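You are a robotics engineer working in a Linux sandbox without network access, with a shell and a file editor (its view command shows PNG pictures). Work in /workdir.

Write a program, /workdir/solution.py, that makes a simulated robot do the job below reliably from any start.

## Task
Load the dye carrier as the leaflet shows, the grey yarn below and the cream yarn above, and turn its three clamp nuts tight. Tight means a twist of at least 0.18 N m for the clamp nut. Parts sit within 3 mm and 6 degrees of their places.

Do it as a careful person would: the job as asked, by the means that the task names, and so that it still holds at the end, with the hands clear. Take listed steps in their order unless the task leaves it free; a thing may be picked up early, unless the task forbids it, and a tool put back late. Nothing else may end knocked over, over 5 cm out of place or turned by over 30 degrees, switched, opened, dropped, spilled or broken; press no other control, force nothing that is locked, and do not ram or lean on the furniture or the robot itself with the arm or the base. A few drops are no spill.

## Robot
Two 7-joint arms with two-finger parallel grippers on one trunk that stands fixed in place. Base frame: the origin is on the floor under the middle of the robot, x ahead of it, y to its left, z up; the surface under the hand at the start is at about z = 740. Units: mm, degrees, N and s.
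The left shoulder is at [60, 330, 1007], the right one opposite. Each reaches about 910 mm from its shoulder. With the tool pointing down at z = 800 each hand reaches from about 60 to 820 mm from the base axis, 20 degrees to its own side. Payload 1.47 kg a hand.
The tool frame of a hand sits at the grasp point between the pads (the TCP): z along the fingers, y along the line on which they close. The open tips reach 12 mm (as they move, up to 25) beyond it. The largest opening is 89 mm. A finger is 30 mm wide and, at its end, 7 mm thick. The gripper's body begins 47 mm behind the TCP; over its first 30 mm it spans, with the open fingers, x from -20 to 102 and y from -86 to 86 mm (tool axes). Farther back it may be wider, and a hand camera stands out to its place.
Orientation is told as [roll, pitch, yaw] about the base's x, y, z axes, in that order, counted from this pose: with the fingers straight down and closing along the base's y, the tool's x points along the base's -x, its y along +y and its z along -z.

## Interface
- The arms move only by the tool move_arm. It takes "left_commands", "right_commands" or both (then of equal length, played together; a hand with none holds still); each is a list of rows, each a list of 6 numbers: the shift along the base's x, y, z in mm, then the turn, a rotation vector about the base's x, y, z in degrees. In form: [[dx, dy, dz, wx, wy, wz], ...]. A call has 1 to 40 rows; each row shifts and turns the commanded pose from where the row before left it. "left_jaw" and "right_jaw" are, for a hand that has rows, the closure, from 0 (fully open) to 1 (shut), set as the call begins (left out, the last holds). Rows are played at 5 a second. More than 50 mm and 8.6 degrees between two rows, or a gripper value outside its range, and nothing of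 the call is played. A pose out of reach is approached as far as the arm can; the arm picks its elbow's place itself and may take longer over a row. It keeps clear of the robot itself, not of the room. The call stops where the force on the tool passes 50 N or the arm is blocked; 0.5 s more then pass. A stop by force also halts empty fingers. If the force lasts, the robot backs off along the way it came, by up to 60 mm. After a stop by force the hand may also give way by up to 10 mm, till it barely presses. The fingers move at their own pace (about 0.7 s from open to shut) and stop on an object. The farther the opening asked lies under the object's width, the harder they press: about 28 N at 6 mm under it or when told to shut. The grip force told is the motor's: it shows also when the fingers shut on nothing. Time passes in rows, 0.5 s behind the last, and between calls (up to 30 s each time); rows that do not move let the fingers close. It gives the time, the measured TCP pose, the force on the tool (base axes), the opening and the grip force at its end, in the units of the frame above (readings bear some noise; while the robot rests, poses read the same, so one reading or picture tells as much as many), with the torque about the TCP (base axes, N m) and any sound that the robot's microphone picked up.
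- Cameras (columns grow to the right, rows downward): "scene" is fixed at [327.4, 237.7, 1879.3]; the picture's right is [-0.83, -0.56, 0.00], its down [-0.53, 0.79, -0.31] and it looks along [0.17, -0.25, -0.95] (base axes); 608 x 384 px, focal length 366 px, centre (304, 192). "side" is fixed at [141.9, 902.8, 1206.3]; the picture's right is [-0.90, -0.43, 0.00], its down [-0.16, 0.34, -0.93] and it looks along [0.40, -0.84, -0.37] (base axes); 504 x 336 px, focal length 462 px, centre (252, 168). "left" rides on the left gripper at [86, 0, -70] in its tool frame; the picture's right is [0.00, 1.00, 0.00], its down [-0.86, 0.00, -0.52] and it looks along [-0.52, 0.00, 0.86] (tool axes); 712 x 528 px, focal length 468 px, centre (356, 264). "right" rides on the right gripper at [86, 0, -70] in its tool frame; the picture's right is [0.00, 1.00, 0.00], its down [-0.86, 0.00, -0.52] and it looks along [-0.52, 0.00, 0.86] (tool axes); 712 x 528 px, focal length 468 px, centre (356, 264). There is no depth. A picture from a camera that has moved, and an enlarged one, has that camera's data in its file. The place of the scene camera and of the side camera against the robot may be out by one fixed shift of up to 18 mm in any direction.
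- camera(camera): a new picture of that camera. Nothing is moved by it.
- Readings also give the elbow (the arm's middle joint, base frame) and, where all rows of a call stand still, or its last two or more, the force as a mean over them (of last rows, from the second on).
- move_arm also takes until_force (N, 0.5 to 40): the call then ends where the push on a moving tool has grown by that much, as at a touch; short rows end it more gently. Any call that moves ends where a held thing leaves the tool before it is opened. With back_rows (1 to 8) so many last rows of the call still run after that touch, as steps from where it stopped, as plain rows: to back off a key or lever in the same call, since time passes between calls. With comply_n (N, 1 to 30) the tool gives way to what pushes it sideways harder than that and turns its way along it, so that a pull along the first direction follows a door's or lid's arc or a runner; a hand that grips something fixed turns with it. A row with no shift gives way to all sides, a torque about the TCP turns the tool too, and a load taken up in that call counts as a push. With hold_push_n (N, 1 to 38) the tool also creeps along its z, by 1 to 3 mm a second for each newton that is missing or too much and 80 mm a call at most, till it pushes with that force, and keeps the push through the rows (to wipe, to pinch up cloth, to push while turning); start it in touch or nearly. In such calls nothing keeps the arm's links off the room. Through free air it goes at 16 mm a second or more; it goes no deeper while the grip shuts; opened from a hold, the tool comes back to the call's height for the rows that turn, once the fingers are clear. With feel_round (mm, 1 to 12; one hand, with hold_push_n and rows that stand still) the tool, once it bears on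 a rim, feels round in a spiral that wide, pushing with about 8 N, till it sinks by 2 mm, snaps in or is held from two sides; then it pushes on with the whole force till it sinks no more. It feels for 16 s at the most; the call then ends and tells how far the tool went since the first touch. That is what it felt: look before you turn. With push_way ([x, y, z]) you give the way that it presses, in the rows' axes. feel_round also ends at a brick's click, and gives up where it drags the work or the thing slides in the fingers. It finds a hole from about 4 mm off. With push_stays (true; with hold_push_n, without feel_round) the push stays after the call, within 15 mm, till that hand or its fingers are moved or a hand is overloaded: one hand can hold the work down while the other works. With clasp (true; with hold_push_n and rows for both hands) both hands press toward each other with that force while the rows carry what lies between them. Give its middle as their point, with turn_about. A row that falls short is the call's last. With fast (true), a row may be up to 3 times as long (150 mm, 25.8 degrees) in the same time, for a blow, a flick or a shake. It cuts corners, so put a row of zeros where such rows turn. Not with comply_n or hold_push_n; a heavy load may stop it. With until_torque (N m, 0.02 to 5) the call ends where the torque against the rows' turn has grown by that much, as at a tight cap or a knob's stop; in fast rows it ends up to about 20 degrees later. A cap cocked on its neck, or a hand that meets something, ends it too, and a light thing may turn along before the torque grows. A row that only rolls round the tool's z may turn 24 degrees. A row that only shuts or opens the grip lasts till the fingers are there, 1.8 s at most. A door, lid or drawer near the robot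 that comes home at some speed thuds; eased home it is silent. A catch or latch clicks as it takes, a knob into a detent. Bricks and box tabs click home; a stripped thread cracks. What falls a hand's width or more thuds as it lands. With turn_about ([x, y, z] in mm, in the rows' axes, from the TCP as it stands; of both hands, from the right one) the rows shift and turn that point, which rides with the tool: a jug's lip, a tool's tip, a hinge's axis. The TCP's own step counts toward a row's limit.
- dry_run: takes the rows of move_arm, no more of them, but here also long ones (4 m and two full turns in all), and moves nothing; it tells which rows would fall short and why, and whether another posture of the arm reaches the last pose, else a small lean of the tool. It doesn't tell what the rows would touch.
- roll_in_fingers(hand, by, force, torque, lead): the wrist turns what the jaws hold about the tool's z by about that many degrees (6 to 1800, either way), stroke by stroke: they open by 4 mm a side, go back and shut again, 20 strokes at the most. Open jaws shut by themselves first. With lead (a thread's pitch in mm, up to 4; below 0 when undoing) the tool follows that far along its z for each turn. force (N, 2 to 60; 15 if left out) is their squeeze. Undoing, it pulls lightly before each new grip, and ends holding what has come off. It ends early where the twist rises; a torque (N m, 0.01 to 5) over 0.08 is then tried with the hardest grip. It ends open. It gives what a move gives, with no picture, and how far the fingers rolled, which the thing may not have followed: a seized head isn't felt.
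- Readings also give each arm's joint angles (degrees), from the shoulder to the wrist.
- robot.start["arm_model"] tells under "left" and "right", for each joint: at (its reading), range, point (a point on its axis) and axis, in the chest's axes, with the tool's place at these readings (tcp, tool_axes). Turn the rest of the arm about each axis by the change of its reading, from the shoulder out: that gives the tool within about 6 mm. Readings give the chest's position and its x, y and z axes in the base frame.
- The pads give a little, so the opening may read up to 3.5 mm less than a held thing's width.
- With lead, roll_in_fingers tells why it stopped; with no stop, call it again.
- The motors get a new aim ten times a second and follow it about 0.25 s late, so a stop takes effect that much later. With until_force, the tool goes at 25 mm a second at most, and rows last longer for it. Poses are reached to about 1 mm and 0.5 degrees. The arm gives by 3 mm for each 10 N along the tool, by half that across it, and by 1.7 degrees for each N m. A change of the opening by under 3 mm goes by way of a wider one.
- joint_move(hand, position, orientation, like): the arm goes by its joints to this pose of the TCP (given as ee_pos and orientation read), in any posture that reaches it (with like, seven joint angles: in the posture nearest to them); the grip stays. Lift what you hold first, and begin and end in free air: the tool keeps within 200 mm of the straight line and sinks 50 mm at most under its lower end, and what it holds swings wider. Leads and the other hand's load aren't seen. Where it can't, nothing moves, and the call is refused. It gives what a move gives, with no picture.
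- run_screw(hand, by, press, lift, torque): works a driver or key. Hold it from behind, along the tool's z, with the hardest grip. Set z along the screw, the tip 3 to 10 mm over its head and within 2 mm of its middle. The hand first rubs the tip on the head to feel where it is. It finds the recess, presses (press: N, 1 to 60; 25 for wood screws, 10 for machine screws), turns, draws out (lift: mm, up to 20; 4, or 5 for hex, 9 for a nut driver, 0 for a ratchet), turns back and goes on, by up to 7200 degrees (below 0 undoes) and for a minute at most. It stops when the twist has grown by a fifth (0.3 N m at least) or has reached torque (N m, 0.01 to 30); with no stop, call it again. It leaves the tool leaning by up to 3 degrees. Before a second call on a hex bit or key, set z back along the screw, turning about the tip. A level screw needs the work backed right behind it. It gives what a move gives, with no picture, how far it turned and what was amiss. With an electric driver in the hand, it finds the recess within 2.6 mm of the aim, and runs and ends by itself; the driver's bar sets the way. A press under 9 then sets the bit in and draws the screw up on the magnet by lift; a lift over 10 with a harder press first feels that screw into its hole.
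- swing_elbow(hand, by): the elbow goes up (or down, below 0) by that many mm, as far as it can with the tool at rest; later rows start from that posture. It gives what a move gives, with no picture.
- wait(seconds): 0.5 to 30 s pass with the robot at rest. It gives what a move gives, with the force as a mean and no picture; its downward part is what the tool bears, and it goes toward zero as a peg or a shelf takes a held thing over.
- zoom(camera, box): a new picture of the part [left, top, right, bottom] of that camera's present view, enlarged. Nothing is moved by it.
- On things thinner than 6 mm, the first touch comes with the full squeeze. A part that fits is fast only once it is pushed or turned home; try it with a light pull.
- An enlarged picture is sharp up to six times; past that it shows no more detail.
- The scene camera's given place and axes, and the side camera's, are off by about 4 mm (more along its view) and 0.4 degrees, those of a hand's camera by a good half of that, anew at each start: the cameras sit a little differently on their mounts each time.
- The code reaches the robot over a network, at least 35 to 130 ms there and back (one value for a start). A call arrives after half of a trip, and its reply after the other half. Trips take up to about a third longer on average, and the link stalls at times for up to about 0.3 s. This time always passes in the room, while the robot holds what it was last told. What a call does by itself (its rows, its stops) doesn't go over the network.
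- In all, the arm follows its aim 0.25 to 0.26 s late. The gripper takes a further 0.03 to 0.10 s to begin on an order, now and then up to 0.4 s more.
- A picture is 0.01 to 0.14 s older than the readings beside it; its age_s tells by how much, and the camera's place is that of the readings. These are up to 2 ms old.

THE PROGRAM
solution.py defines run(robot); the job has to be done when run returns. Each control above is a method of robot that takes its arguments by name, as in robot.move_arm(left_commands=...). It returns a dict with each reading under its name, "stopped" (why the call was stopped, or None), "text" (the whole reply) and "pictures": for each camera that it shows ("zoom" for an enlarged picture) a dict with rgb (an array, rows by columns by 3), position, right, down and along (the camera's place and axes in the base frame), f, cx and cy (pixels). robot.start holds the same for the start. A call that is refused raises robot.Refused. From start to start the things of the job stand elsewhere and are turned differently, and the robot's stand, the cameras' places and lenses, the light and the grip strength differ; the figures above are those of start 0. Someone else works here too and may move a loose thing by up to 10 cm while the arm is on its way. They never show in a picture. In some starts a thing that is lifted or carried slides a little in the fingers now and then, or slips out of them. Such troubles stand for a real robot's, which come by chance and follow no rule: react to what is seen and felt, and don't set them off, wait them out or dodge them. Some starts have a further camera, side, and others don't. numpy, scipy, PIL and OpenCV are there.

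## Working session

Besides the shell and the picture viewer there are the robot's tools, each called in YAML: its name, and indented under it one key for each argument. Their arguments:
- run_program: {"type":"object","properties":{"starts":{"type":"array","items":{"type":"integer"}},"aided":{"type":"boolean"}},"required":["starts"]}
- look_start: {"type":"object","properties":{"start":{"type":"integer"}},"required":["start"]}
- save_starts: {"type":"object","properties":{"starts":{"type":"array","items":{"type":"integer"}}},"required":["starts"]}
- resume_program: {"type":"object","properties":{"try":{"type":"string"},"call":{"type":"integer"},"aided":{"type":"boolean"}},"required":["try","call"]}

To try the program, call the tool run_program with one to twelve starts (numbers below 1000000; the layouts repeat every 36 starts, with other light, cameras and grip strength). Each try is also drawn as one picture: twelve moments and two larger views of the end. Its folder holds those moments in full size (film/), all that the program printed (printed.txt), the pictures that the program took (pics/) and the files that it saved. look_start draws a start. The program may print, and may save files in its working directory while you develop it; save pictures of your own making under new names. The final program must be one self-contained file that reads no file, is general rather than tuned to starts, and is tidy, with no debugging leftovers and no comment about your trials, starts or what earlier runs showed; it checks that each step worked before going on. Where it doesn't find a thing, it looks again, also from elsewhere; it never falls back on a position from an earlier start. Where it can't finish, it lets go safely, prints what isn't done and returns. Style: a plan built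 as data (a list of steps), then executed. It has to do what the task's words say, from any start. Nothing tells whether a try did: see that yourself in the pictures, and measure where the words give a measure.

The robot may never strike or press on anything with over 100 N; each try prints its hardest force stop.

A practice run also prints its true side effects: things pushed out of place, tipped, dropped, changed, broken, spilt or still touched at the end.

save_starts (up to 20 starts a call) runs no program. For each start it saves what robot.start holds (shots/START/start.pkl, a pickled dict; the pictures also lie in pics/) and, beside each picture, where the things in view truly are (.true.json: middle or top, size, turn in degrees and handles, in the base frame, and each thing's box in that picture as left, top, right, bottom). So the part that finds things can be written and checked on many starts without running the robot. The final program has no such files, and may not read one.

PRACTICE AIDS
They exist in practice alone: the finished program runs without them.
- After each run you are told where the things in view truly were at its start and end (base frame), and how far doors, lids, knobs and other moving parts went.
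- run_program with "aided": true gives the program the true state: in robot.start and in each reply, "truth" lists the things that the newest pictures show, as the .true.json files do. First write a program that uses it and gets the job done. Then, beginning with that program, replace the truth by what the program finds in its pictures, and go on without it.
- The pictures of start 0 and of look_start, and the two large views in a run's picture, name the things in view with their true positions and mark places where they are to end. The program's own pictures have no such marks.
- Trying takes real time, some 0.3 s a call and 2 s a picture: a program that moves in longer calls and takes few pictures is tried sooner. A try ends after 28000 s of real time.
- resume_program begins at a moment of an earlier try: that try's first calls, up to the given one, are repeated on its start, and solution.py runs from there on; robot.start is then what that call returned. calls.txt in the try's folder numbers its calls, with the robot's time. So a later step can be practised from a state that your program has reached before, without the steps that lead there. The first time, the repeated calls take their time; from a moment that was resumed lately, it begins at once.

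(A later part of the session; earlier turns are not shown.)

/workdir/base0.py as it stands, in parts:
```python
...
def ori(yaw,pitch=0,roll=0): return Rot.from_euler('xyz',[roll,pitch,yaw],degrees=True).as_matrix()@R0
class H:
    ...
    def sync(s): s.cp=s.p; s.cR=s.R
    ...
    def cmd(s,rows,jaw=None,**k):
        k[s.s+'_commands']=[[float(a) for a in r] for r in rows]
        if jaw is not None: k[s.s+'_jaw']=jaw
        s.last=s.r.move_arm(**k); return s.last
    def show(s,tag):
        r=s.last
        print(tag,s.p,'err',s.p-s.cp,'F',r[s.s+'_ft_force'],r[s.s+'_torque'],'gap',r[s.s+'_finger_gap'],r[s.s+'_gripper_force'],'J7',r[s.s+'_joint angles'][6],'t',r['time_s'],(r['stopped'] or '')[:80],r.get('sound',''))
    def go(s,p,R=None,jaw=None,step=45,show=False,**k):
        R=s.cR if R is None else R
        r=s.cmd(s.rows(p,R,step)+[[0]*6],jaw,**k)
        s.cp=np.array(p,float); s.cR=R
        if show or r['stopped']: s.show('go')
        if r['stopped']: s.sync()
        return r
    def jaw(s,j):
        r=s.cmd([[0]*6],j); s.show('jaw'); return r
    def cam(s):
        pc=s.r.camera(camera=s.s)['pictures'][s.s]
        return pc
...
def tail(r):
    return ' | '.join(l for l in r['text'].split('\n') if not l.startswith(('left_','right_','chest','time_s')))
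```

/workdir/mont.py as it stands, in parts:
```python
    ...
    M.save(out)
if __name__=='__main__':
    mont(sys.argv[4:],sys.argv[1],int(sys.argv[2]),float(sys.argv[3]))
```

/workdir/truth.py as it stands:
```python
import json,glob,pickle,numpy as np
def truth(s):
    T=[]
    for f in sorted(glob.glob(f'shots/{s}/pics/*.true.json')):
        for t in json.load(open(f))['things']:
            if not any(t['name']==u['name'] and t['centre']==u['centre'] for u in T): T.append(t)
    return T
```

View /workdir/v/a.png

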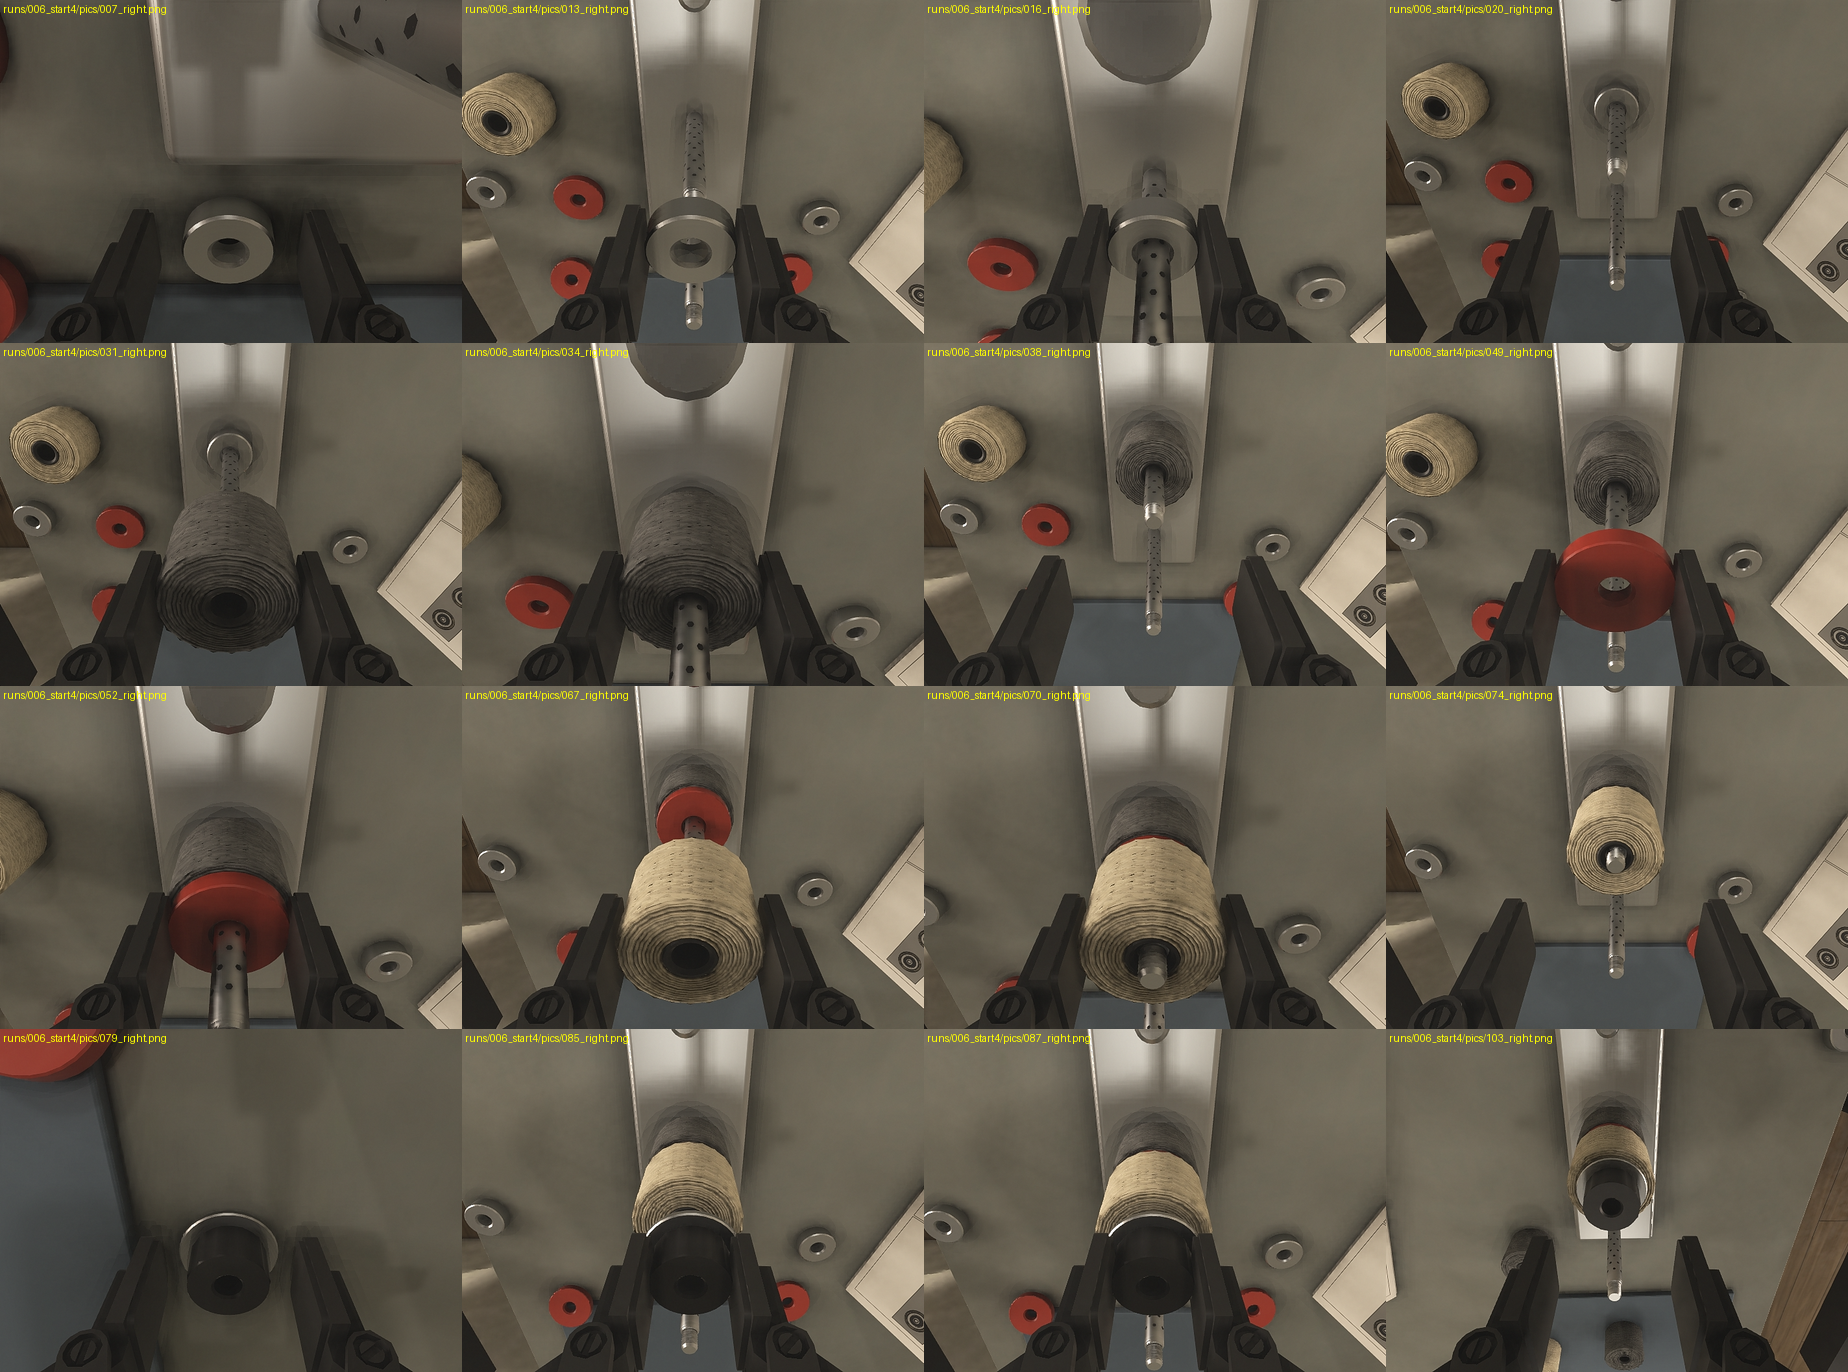

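```bash
cd /workdir; cat base0.py - > solution.py <<'E'
def run(robot):
    robot.start=robot.wait(seconds=0.5)
    A=H(robot,'right')
    S=np.array([515,-10,0.])
    for i in range(3):
        r=robot.roll_in_fingers(hand='right',by=360,force=15,torque=0.3,lead=1.5); A.last=r; A.show('roll'); print(tail(r))
        if 'twist' in tail(r): break
    A.sync()
    print([t for t in robot.camera(camera='right')['truth'] if t['centre'][2]>860])
    y=A.last['right_orientation'][2]
    A.go(A.cp,ori(y+40)); A.go(A.cp,ori(y+80))
    A.jaw(1.0)
    for k in range(14):
        r=A.cmd([[0,0,0,0,0,-2]]); A.show('tw'); print(A.last['right_orientation'],tail(r)[55:])
        if abs(r['right_torque'][2])>0.45: break
    A.jaw(0.4)
    A.sync(); A.go(S+[0,0,960]); A.cam()
E
```

```text
(no output)
```

resume_program:
  try: "006_start4"
  call: 82
  aided: true

```text
start 4: the program ran to its end; ended at 255 s after 22 calls; force stops 0; side effects: none; picture: runs/007_start4/film.png
truly, at the start (base frame, mm): dye carrier middle [515.0, -10.0, 809.0], turned -90.0 degrees; grey yarn package middle [614.0, 137.0, 761.0], turned -30.0 degrees; grey yarn package middle [413.0, 117.0, 761.0], turned -22.0 degrees; grey yarn package middle [506.0, 294.0, 770.0], turned -76.0 degrees; cream yarn package middle [626.0, 327.0, 770.0], turned 144.0 degrees; cream yarn package middle [637.0, 439.0, 766.0], turned -124.0 degrees; cream yarn package middle [373.0, -7.0, 761.0], turned 7.0 degrees; steel seat middle [320.0, -88.0, 746.0], turned -153.0 degrees; red spacer middle [403.0, -99.0, 744.0], turned -104.0 degrees; steel seat middle [640.0, -121.0, 746.0], turned 95.0 degrees; red spacer middle [623.0, -200.0, 751.0], turned 13.0 degrees; steel seat middle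 [490.0, -178.0, 746.0], turned 32.0 degrees; red spacer middle [377.0, -207.0, 753.0], turned -165.0 degrees; clamp nut middle [626.0, -501.0, 750.0], turned -132.0 degrees; clamp nut middle [330.0, -386.0, 750.0], turned 121.0 degrees; clamp nut middle [673.0, -295.0, 750.0], turned 175.0 degrees
truly, at the end (base frame, mm): dye carrier middle [515.0, -10.0, 809.0], turned -90.0 degrees; grey yarn package middle [614.0, 137.0, 761.0], turned -30.0 degrees; grey yarn package middle [516.0, -9.0, 798.0], turned -21.0 degrees; grey yarn package middle [506.0, 294.0, 770.0], turned -76.0 degrees; cream yarn package middle [626.0, 327.0, 770.0], turned 144.0 degrees; cream yarn package middle [637.0, 439.0, 766.0], turned -124.0 degrees; cream yarn package middle [516.0, -9.0, 849.0], turned 8.0 degrees; steel seat middle [320.0, -88.0, 746.0], turned -153.0 degrees; red spacer middle [516.0, -10.0, 823.0], turned -105.0 degrees; steel seat middle [640.0, -121.0, 746.0], turned 95.0 degrees; red spacer middle [623.0, -200.0, 751.0], turned 13.0 degrees; steel seat middle [516.0, -10.0, 770.0], turned 31.0 degrees; red spacer middle [377.0, -207.0, 753.0], turned -165.0 degrees; clamp nut middle [626.0, -501.0, 750.0], turned -132.0 degrees; clamp nut middle [330.0, -386.0, 750.0], turned 121.0 degrees; clamp nut middle [515.0, -10.0, 880.0], turned -133.0 degrees
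.6] err [ 0.2  0.  -1.3] F [0.2, 0.3, 0.3] [-0.02, -0.01, 0.01] gap 47.3 0.1 J7 31.0 t 236.5 the twist at the wrist rose to the torque asked for 
fingers rolled: 292.0 | strokes: 4 | stopped: the twist at the wrist rose to the torque asked for
[{'name': 'clamp nut', 'centre': [515.0, -10.0, 880.0], 'size': [42.0, 40.0, 21.0], 'yaw': -130.0, 'tilt': 0, 'foot_top_z': [870.0, 891.0]}]
jaw [515.3 -10.1 903.4] err [-0.3 -0.3  0.8] F [0.1, 0.1, -0.2] [-0.09, 0.02, -0.01] gap 31.3 28.5 J7 -45.8 t 241.9  
tw [515.3 -10.1 903.4] err [-0.3 -0.3  0.8] F [0.8, -1.4, 0.3] [-0.04, 0.04, 0.36] gap 31.3 28.5 J7 -44.5 t 242.7  
[0.2, -0.2, -94.8] , -160.0]
tw [515.3  -9.9 903.3] err [-0.3 -0.1  0.7] F [0.0, -0.3, -0.3] [-0.03, 0.04, 0.38] gap 32.2 28.2 J7 -42.7 t 243.5  
[0.2, -0.2, -96.6] , -160.0]
tw [515.3 -10.  903.3] err [-0.3 -0.2  0.7] F [-0.9, 0.6, 0.1] [0.02, 0.11, 0.35] gap 32.2 27.9 J7 -40.8 t 244.3  
[0.2, -0.2, -98.6] , -160.0]
tw [515.3 -10.  903.3] err [-0.3 -0.2  0.7] F [-0.2, -0.7, -0.1] [-0.02, 0.01, 0.33] gap 32.2 28.0 J7 -38.8 t 245.1  
[0.1, -0.2, -100.8] , -170.0]
tw [515.3  -9.8 903.3] err [-0.3  0.   0.7] F [0.8, -0.1, -1.0] [0.03, 0.06, 0.35] gap 32.2 27.2 J7 -36.8 t 245.9  
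[0.2, 0.1, -102.9] , -170.0]
tw [515.3  -9.4 903.3] err [-0.3  0.4  0.7] F [0.2, -0.1, 1.7] [0.0, 0.04, 0.3] gap 32.2 27.7 J7 -34.7 t 246.8  
[0.2, 0.1, -105.1] , -170.0]
tw [515.2  -9.8 903.3] err [-0.4  0.   0.7] F [2.2, 0.7, 2.7] [0.05, 0.13, 0.18] gap 32.2 28.0 J7 -33.2 t 247.6  
[0.2, 0.2, -106.8] , -170.0]
tw [515.2 -10.  903.2] err [-0.4 -0.2  0.6] F [0.2, -0.1, 3.3] [0.02, 0.09, 0.22] gap 31.6 27.9 J7 -31.3 t 248.4  
[0.1, 0.1, -108.8] , -170.0]
tw [515.1 -10.2 903.1] err [-0.5 -0.4  0.5] F [-0.6, 0.4, 2.5] [0.0, 0.02, 0.27] gap 31.6 27.6 J7 -29.3 t 249.2  
[0.1, 0.1, -110.9] , -180.0]
tw [515.1 -10.3 903. ] err [-0.5 -0.5  0.4] F [-1.2, -0.2, 3.3] [-0.06, 0.0, 0.14] gap 31.1 27.7 J7 -27.0 t 250.1  
[0.0, 0.0, -113.3] , -180.0]
tw [515.2  -9.9 903. ] err [-0.4 -0.1  0.4] F [-0.2, 1.3, 2.4] [-0.07, -0.03, 0.18] gap 31.1 28.2 J7 -25.3 t 250.9  
[0.1, 0.0, -115.0] , -180.0]
tw [515.1 -10.1 903. ] err [-0.5 -0.3  0.4] F [-1.6, 0.0, 3.6] [0.01, 0.02, 0.44] gap 30.7 28.0 J7 -23.8 t 251.7  
[0.0, 0.0, -116.6] , -180.0]
tw [515.  -10.3 903. ] err [-0.6 -0.5  0.4] F [0.0, -0.1, 0.8] [-0.01, -0.02, 0.46] gap 30.7 28.3 J7 -21.9 t 252.5  
[0.0, 0.0, -118.6] , -180.0]
jaw [515.2  -9.8 902.2] err [-0.4  0.  -0.4] F [-0.5, 0.8, 0.1] [0.02, -0.02, 0.01] gap 53.4 0.1 J7 -20.9 t 253.6
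```

```bash
cd /workdir; cat base0.py - > solution.py <<'E'
def run(robot):
    L=H(robot,'left'); A=H(robot,'right')
    A.go([420,-380,1050],ori(-30))
    L.go([515,180,1000],ori(90),jaw=1.0)
    L.go([515,165,900]); L.go([515,165,775]);
    for k in range(12):
        r=L.cmd([[0,-3,0,0,0,0]]+[[0]*6]*2) if k else L.cmd([[0,-4,0,0,0,0]]*12,until_force=3)
        L.show('push')
        if abs(r['left_ft_force'][1])>30: break
    L.sync(); L.go(L.cp+[0,30,0]); L.go(L.cp+[0,0,200])
    # settling behaviour
    def err(tag):
        pc=L.cam(); R=np.array([-pc['down'],pc['right'],pc['along']])
        print(tag,'ee',L.p-L.cp,'cam',pc['position']-L.cR@[85.6,0,-70]-L.cp)
    L.go([500,300,1000],ori(120))
    err('a')
    for i in range(3):
        L.last=robot.wait(seconds=1.0); err('w')
    for p in ([600,200,950],[500,300,1000],[600,200,950]):
        L.go(p); err('b')
        L.cmd([[0]*6]*5); err('c')
    for p in ([500,300,1000],[600,200,950]):
        L.go(p,step=10); err('slow')
    for d in ([1,0,0],[1,0,0],[1,0,0],[-1,0,0],[-1,0,0],[-1,0,0],[0,1,0],[0,1,0],[0,-1,0],[0,-1,0]):
        L.go(L.cp+d); err('d')
E
```

```text
(no output)
```

run_program:
  starts: [4]

```text
start 4: the program ran to its end; ended at 67 s after 62 calls; force stops 1, the hardest at 50 N; side effects: none; picture: runs/008_start4/film.png
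truly, at the start (base frame, mm): dye carrier middle [515.0, -10.0, 809.0], turned -90.0 degrees; grey yarn package middle [614.0, 137.0, 761.0], turned -30.0 degrees; grey yarn package middle [413.0, 117.0, 761.0], turned -22.0 degrees; grey yarn package middle [506.0, 294.0, 770.0], turned -76.0 degrees; cream yarn package middle [626.0, 327.0, 770.0], turned 144.0 degrees; cream yarn package middle [637.0, 439.0, 766.0], turned -124.0 degrees; cream yarn package middle [373.0, -7.0, 761.0], turned 7.0 degrees; steel seat middle [320.0, -88.0, 746.0], turned -153.0 degrees; red spacer middle [403.0, -99.0, 744.0], turned -104.0 degrees; steel seat middle [640.0, -121.0, 746.0], turned 95.0 degrees; red spacer middle [623.0, -200.0, 751.0], turned 13.0 degrees; steel seat middle [490.0, -178.0, 746.0], turned 32.0 degrees; red spacer middle [377.0, -207.0, 753.0], turned -165.0 degrees; clamp nut middle [626.0, -501.0, 750.0], turned -132.0 degrees; clamp nut middle [330.0, -386.0, 750.0], turned 121.0 degrees; clamp nut middle [673.0, -295.0, 750.0], turned 175.0 degrees
truly, at the end (base frame, mm): dye carrier middle [516.0, -27.0, 809.0], turned -91.0 degrees; grey yarn package middle [614.0, 137.0, 761.0], turned -30.0 degrees; grey yarn package middle [413.0, 117.0, 761.0], turned -22.0 degrees; grey yarn package middle [506.0, 294.0, 770.0], turned -76.0 degrees; cream yarn package middle [626.0, 327.0, 770.0], turned 144.0 degrees; cream yarn package middle [637.0, 439.0, 766.0], turned -124.0 degrees; cream yarn package middle [373.0, -7.0, 761.0], turned 7.0 degrees; steel seat middle [320.0, -88.0, 746.0], turned -153.0 degrees; red spacer middle [403.0, -99.0, 744.0], turned -104.0 degrees; steel seat middle [640.0, -121.0, 746.0], turned 95.0 degrees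; red spacer middle [623.0, -200.0, 751.0], turned 13.0 degrees; steel seat middle [490.0, -178.0, 746.0], turned 32.0 degrees; red spacer middle [377.0, -207.0, 753.0], turned -165.0 degrees; clamp nut middle [626.0, -501.0, 750.0], turned -132.0 degrees; clamp nut middle [330.0, -386.0, 750.0], turned 121.0 degrees; clamp nut middle [673.0, -295.0, 750.0], turned 175.0 degrees
p 0.1 0.0 J7 -80.0 t 7.8 stopped in row 4 (left hand): the force on the tool passed its limit at 50 N (th 
push [515.6 116.  810.2] err [  0.1 -48.2   0. ] F [-0.3, 0.0, 0.1] [-0.01, 0.0, 0.0] gap 0.1 0.0 J7 -74.4 t 10.9  
push [515.4 113.  810.1] err [ -0.1 -51.2  -0.1] F [-0.4, 0.0, 0.5] [-0.02, -0.01, -0.01] gap 0.1 0.1 J7 -74.1 t 12.2  
push [515.9 110.7 810. ] err [  0.4 -53.5  -0.2] F [-0.4, 0.1, -0.3] [-0.01, -0.03, -0.02] gap 0.1 0.1 J7 -73.8 t 13.4  
push [516.1 108.8 810.1] err [  0.6 -55.4  -0.1] F [-1.8, 3.3, 0.0] [-0.09, 0.0, 0.0] gap 0.1 0.1 J7 -73.8 t 14.6  
push [516.1 108.4 809.9] err [  0.6 -55.8  -0.3] F [-3.0, 7.4, 1.7] [-0.41, -0.09, -0.06] gap 0.1 0.0 J7 -74.1 t 15.9  
push [516.  108.1 809.4] err [  0.5 -56.1  -0.8] F [-4.5, 12.0, 1.4] [-0.65, -0.03, -0.1] gap 0.1 0.1 J7 -74.3 t 17.1  
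push [516.9 105.9 810.3] err [  1.4 -58.3   0.1] F [-3.5, 13.9, 3.4] [-0.74, -0.13, -0.09] gap 0.1 0.0 J7 -74.1 t 18.3  
push [517.8 102.6 810.4] err [  2.3 -61.6   0.2] F [-2.1, 13.2, 1.6] [-0.63, -0.14, -0.03] gap 0.1 0.1 J7 -73.6 t 19.5  
push [517.7 100.8 810.6] err [  2.2 -63.4   0.4] F [-1.3, 14.3, 2.7] [-0.72, -0.13, -0.04] gap 0.1 0.1 J7 -73.4 t 20.7  
push [517.2  95.1 811.1] err [  1.7 -69.1   0.9] F [0.2, 9.6, 0.9] [-0.53, -0.07, 0.0] gap 0.1 0.0 J7 -72.7 t 22.1  
push [517.1  94.9 811. ] err [  1.6 -69.3   0.8] F [-2.8, 14.7, 2.2] [-0.75, -0.15, -0.15] gap 0.1 0.0 J7 -72.9 t 23.3  
push [518.3  91.1 811.1] err [  2.8 -73.1   0.9] F [-1.3, 13.7, 2.7] [-0.69, -0.09, -0.03] gap 0.1 0.1 J7 -72.5 t 24.5  
a ee [-2.3 -7.3 -0.3] cam [-2.  -8.7 -1.8]
w ee [-2.1 -7.6 -0.3] cam [-1.9 -8.9 -2. ]
w ee [-2.2 -7.6 -0.3] cam [-1.9 -8.9 -1.9]
w ee [-2.2 -7.6 -0.3] cam [-1.9 -8.9 -1.9]
b ee [-2.5 -7.8 -0.6] cam [-2.3 -8.9 -2.5]
c ee [-2.7 -7.8 -1. ] cam [-2.4 -9.  -2.7]
b ee [-0.8 -8.1 -0.5] cam [-0.5 -9.3 -2.1]
c ee [-1.9 -7.7 -1.7] cam [-1.5 -8.9 -3. ]
b ee [-1.7 -9.  -1.8] cam [ -1.3 -10.1  -3.2]
c ee [-1.8 -8.8 -2. ] cam [ -1.3 -10.1  -3.2]
slow ee [-3.2 -7.7 -0.8] cam [-3.1 -8.7 -2.1]
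slow ee [-2.4 -8.  -1.4] cam [-1.9 -9.2 -2.8]
d ee [-1.8 -7.5 -1. ] cam [-1.5 -8.7 -2.6]
d ee [-1.9 -8.1 -1.1] cam [-1.6 -9.1 -2.4]
d ee [-2.9 -8.  -1.1] cam [-2.7 -9.1 -2.4]
d ee [-2.9 -7.5 -1.2] cam [-2.6 -8.6 -2.5]
d ee [-3.1 -7.  -1.3] cam [-2.4 -8.4 -2.4]
d ee [-2.7 -6.6 -1. ] cam [-2.5 -7.8 -2.4]
d ee [-2.8 -7.5  0.1] cam [-2.4 -8.9 -1.5]
d ee [-2.2 -7.3  0. ] cam [-1.7 -8.5 -1.4]
d ee [-2.2 -6.4  0.1] cam [-1.7 -7.5 -1.4]
d ee [-2.1 -6.9  0. ] cam [-1.4 -8.  -1.5]
```

```bash
cd /workdir; D=$(ls -d runs/* | tail -1); head -13 $D/printed.txt | cut -c1-110
```

```text
go [515.5 164.2 810.2] err [ 0.5 -0.8 35.2] F [0.0, 0.2, 1.2] [-0.08, -0.05, -0.05] gap 0.1 0.0 J7 -80.0 t 7.8
push [515.6 116.  810.2] err [  0.1 -48.2   0. ] F [-0.3, 0.0, 0.1] [-0.01, 0.0, 0.0] gap 0.1 0.0 J7 -74.4 t 1
push [515.4 113.  810.1] err [ -0.1 -51.2  -0.1] F [-0.4, 0.0, 0.5] [-0.02, -0.01, -0.01] gap 0.1 0.1 J7 -74.1
push [515.9 110.7 810. ] err [  0.4 -53.5  -0.2] F [-0.4, 0.1, -0.3] [-0.01, -0.03, -0.02] gap 0.1 0.1 J7 -73.
push [516.1 108.8 810.1] err [  0.6 -55.4  -0.1] F [-1.8, 3.3, 0.0] [-0.09, 0.0, 0.0] gap 0.1 0.1 J7 -73.8 t 1
push [516.1 108.4 809.9] err [  0.6 -55.8  -0.3] F [-3.0, 7.4, 1.7] [-0.41, -0.09, -0.06] gap 0.1 0.0 J7 -74.1
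push [516.  108.1 809.4] err [  0.5 -56.1  -0.8] F [-4.5, 12.0, 1.4] [-0.65, -0.03, -0.1] gap 0.1 0.1 J7 -74.3
push [516.9 105.9 810.3] err [  1.4 -58.3   0.1] F [-3.5, 13.9, 3.4] [-0.74, -0.13, -0.09] gap 0.1 0.0 J7 -74.
push [517.8 102.6 810.4] err [  2.3 -61.6   0.2] F [-2.1, 13.2, 1.6] [-0.63, -0.14, -0.03] gap 0.1 0.1 J7 -73.
push [517.7 100.8 810.6] err [  2.2 -63.4   0.4] F [-1.3, 14.3, 2.7] [-0.72, -0.13, -0.04] gap 0.1 0.1 J7 -73.
push [517.2  95.1 811.1] err [  1.7 -69.1   0.9] F [0.2, 9.6, 0.9] [-0.53, -0.07, 0.0] gap 0.1 0.0 J7 -72.7 t 
push [517.1  94.9 811. ] err [  1.6 -69.3   0.8] F [-2.8, 14.7, 2.2] [-0.75, -0.15, -0.15] gap 0.1 0.0 J7 -72.
push [518.3  91.1 811.1] err [  2.8 -73.1   0.9] F [-1.3, 13.7, 2.7] [-0.69, -0.09, -0.03] gap 0.1 0.1 J7 -72.
```

save_starts:
  starts: [36,37,38,39,40,41,42,43,44,45,46,47,48,49,50,51,52,53,54,55]

```text
shots/36: start.pkl, pics/000_scene.true.json, pics/000_right.true.json, pics/000_left.true.json, pics/000_side.true.json
shots/37: start.pkl, pics/000_scene.true.json, pics/000_right.true.json, pics/000_left.true.json, pics/000_side.true.json
shots/38: start.pkl, pics/000_scene.true.json, pics/000_right.true.json, pics/000_left.true.json, pics/000_side.true.json
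shots/39: start.pkl, pics/000_scene.true.json, pics/000_right.true.json, pics/000_left.true.json, pics/000_side.true.json
shots/40: start.pkl, pics/000_scene.true.json, pics/000_right.true.json, pics/000_left.true.json, pics/000_side.true.json
shots/41: start.pkl, pics/000_scene.true.json, pics/000_right.true.json, pics/000_left.true.json, pics/000_side.true.json
shots/42: start.pkl, pics/000_scene.true.json, pics/000_right.true.json, pics/000_left.true.json, pics/000_side.true.json
shots/43: start.pkl, pics/000_scene.true.json, pics/000_right.true.json, pics/000_left.true.json, pics/000_side.true.json
shots/44: start.pkl, pics/000_scene.true.json, pics/000_right.true.json, pics/000_left.true.json, pics/000_side.true.json
shots/45: start.pkl, pics/000_scene.true.json, pics/000_right.true.json, pics/000_left.true.json, pics/000_side.true.json
shots/46: start.pkl, pics/000_scene.true.json, pics/000_right.true.json, pics/000_left.true.json, pics/000_side.true.json
shots/47: start.pkl, pics/000_scene.true.json, pics/000_right.true.json, pics/000_left.true.json, pics/000_side.true.json
shots/48: start.pkl, pics/000_scene.true.json, pics/000_right.true.json, pics/000_left.true.json, pics/000_side.true.json
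shots/49: start.pkl, pics/000_scene.true.json, pics/000_right.true.json, pics/000_left.true.json, pics/000_side.true.json
shots/50: start.pkl, pics/000_scene.true.json, pics/000_right.true.json, pics/000_left.true.json, pics/000_side.true.json
shots/51: start.pkl, pics/000_scene.true.json, pics/000_right.true.json, pics/000_left.true.json, pics/000_side.true.json
shots/52: start.pkl, pics/000_scene.true.json, pics/000_right.true.json, pics/000_left.true.json, pics/000_side.true.json
shots/53: start.pkl, pics/000_scene.true.json, pics/000_right.true.json, pics/000_left.true.json, pics/000_side.true.json
shots/54: start.pkl, pics/000_scene.true.json, pics/000_right.true.json, pics/000_left.true.json, pics/000_side.true.json
shots/55: start.pkl, pics/000_scene.true.json, pics/000_right.true.json, pics/000_left.true.json, pics/000_side.true.json
```

```bash
cd /workdir; cat > t_ortho.py <<'E'
import pickle,cv2,numpy as np,sys
from truth import *
def ortho(p,z,x0,x1,y0,y1,s):
    X,Y=np.meshgrid(np.arange(x1,x0,-s),np.arange(y1,y0,-s),indexing='ij')
    P=np.stack([X,Y,np.full(X.shape,z)],-1)-p['position']
    d=P@p['along']; u=p['cx']+p['f']*(P@p['right'])/d-.5; v=p['cy']+p['f']*(P@p['down'])/d-.5
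    return cv2.remap(p['rgb'],u.astype('f4'),v.astype('f4'),cv2.INTER_LINEAR)
if __name__=='__main__':
    ims=[]
    for s in (0,2,6,13,16,18,24,28,33,7,25,29):
        d=pickle.load(open(f'shots/{s}/start.pkl','rb'))
        im=ortho(d['pictures']['scene'],740,100,1300,-1000,900,4.).copy()
        for x in range(200,1300,200): cv2.line(im,(0,(1300-x)//4),(12,(1300-x)//4),(255,255,0)); cv2.putText(im,str(x),(14,(1300-x)//4+4),0,.35,(255,255,0))
        for y in range(-800,900,200): cv2.line(im,((900-y)//4,290),((900-y)//4,300),(255,255,0)); cv2.putText(im,str(y),((900-y)//4-12,286),0,.35,(255,255,0))
        cv2.putText(im,str(s),(220,14),0,.5,(0,255,0))
        ims.append(im)
    cv2.imwrite('v/a.png',np.vstack([np.hstack(ims[i:i+3]) for i in (0,3,6,9)])[...,::-1])
E
python3 t_ortho.py; python3 -c "
from truth import *
for s in (0,36,4,40): print([t['centre'] for t in truth(s)[:4]])"
```

```text
[[513.0, -37.0, 809.0], [646.0, 509.0, 766.0], [537.0, 148.0, 761.0], [418.0, 190.0, 761.0]]
[[513.0, -37.0, 809.0], [645.0, 509.0, 766.0], [537.0, 148.0, 761.0], [418.0, 190.0, 761.0]]
[[515.0, -10.0, 809.0], [614.0, 137.0, 761.0], [413.0, 117.0, 761.0], [506.0, 294.0, 770.0]]
[[515.0, -10.0, 809.0], [614.0, 137.0, 761.0], [413.0, 117.0, 761.0], [506.0, 294.0, 770.0]]
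```

View /workdir/v/a.png

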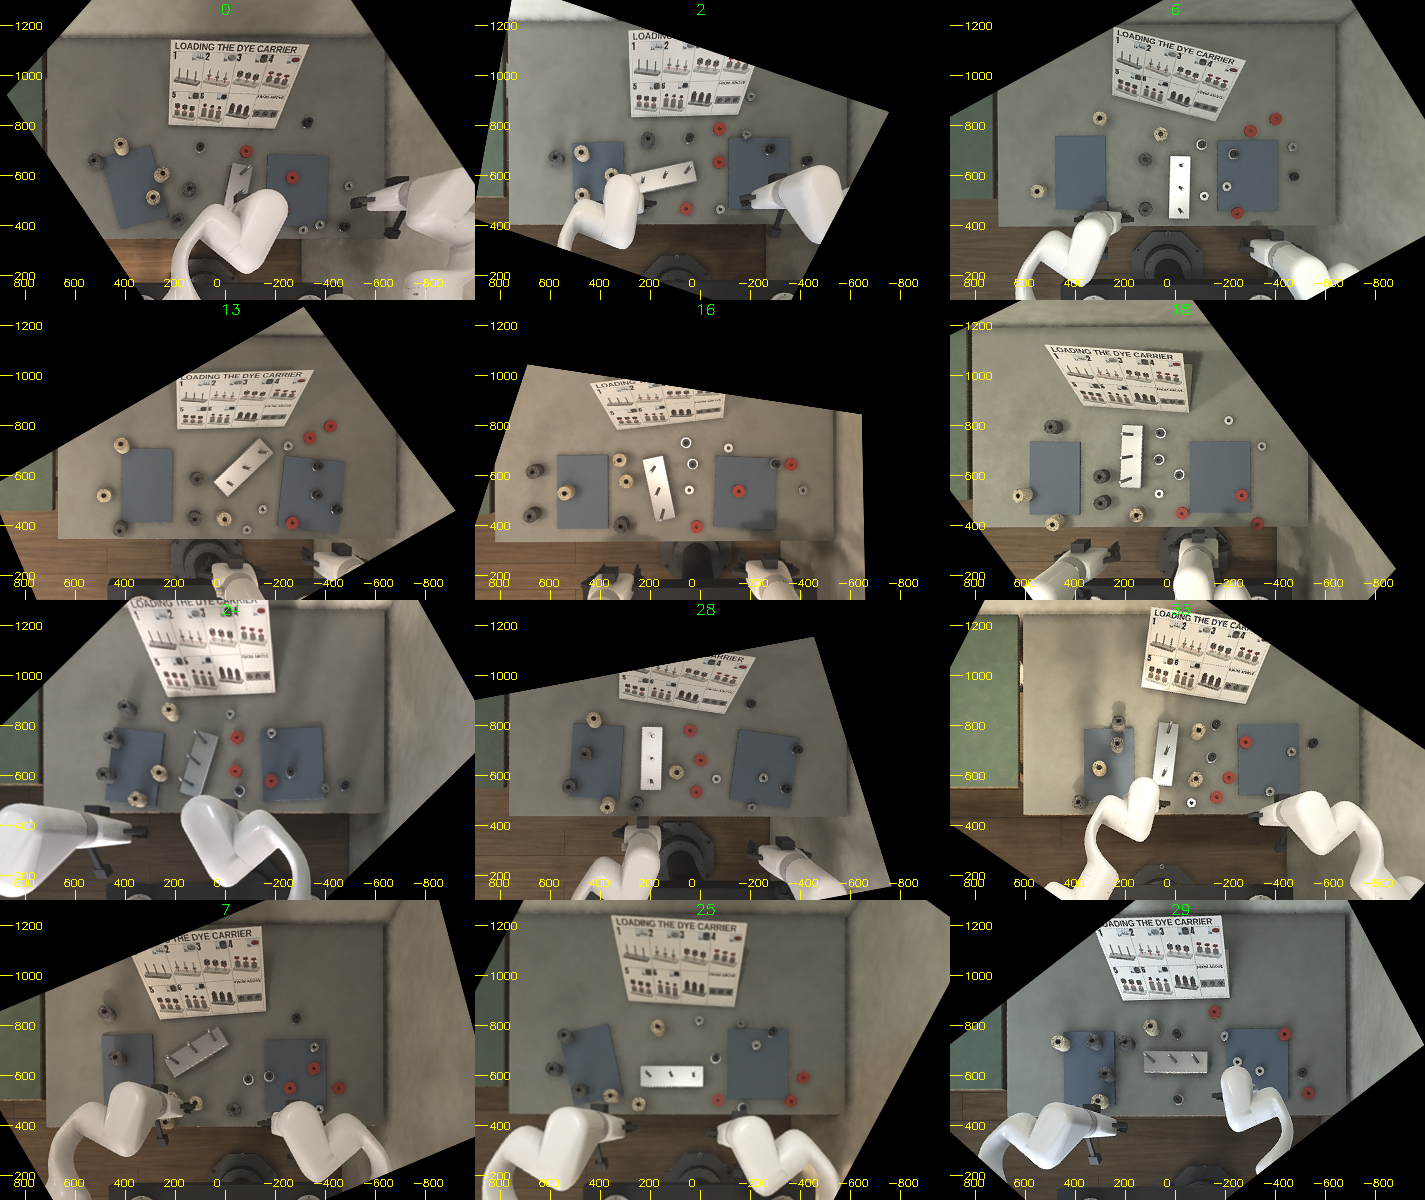

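```bash
cd /workdir; cat > t_dims.py <<'E'
import json,cv2,numpy as np
from t_ortho import ortho
def load(f):
    p=json.load(open(f+'.json')); p={k:(np.array(v) if isinstance(v,list) else v) for k,v in p.items()}; p['rgb']=cv2.imread(f+'.png')[...,::-1].copy(); return p
if __name__=='__main__':
  ims=[]
  for f,c,z in (('runs/003_start0/pics/006_zoom',(399,-363),762),('runs/003_start0/pics/007_zoom',(456,-219),758),('runs/003_start0/pics/005_zoom',(393,-465),761),('runs/003_start0/pics/005_zoom',(393,-465),743),('runs/003_start0/pics/009_zoom',(503,286),791),('runs/003_start0/pics/009_zoom',(537,148),782),('runs/005_start4/pics/064_zoom',(515,-10),878),('runs/005_start4/pics/074_zoom',(515,-10),878)):
    w=32 if z<800 else 16
    im=ortho(load(f),z,c[0]-w,c[0]+w,c[1]-w,c[1]+w,w/200).copy()
    im=np.clip((im/255.)**0.7*255,0,255).astype('u1')
    for k in range(0,401,int(200/w*4)): cv2.line(im,(k,195),(k,205),(0,255,0)); cv2.line(im,(195,k),(205,k),(0,255,0))
    ims.append(im[:400,:400])
  cv2.imwrite('v/a.png',np.vstack([np.hstack(ims[:4]),np.hstack(ims[4:])])[...,::-1])
E
python3 t_dims.py
```

```text
(no output)
```

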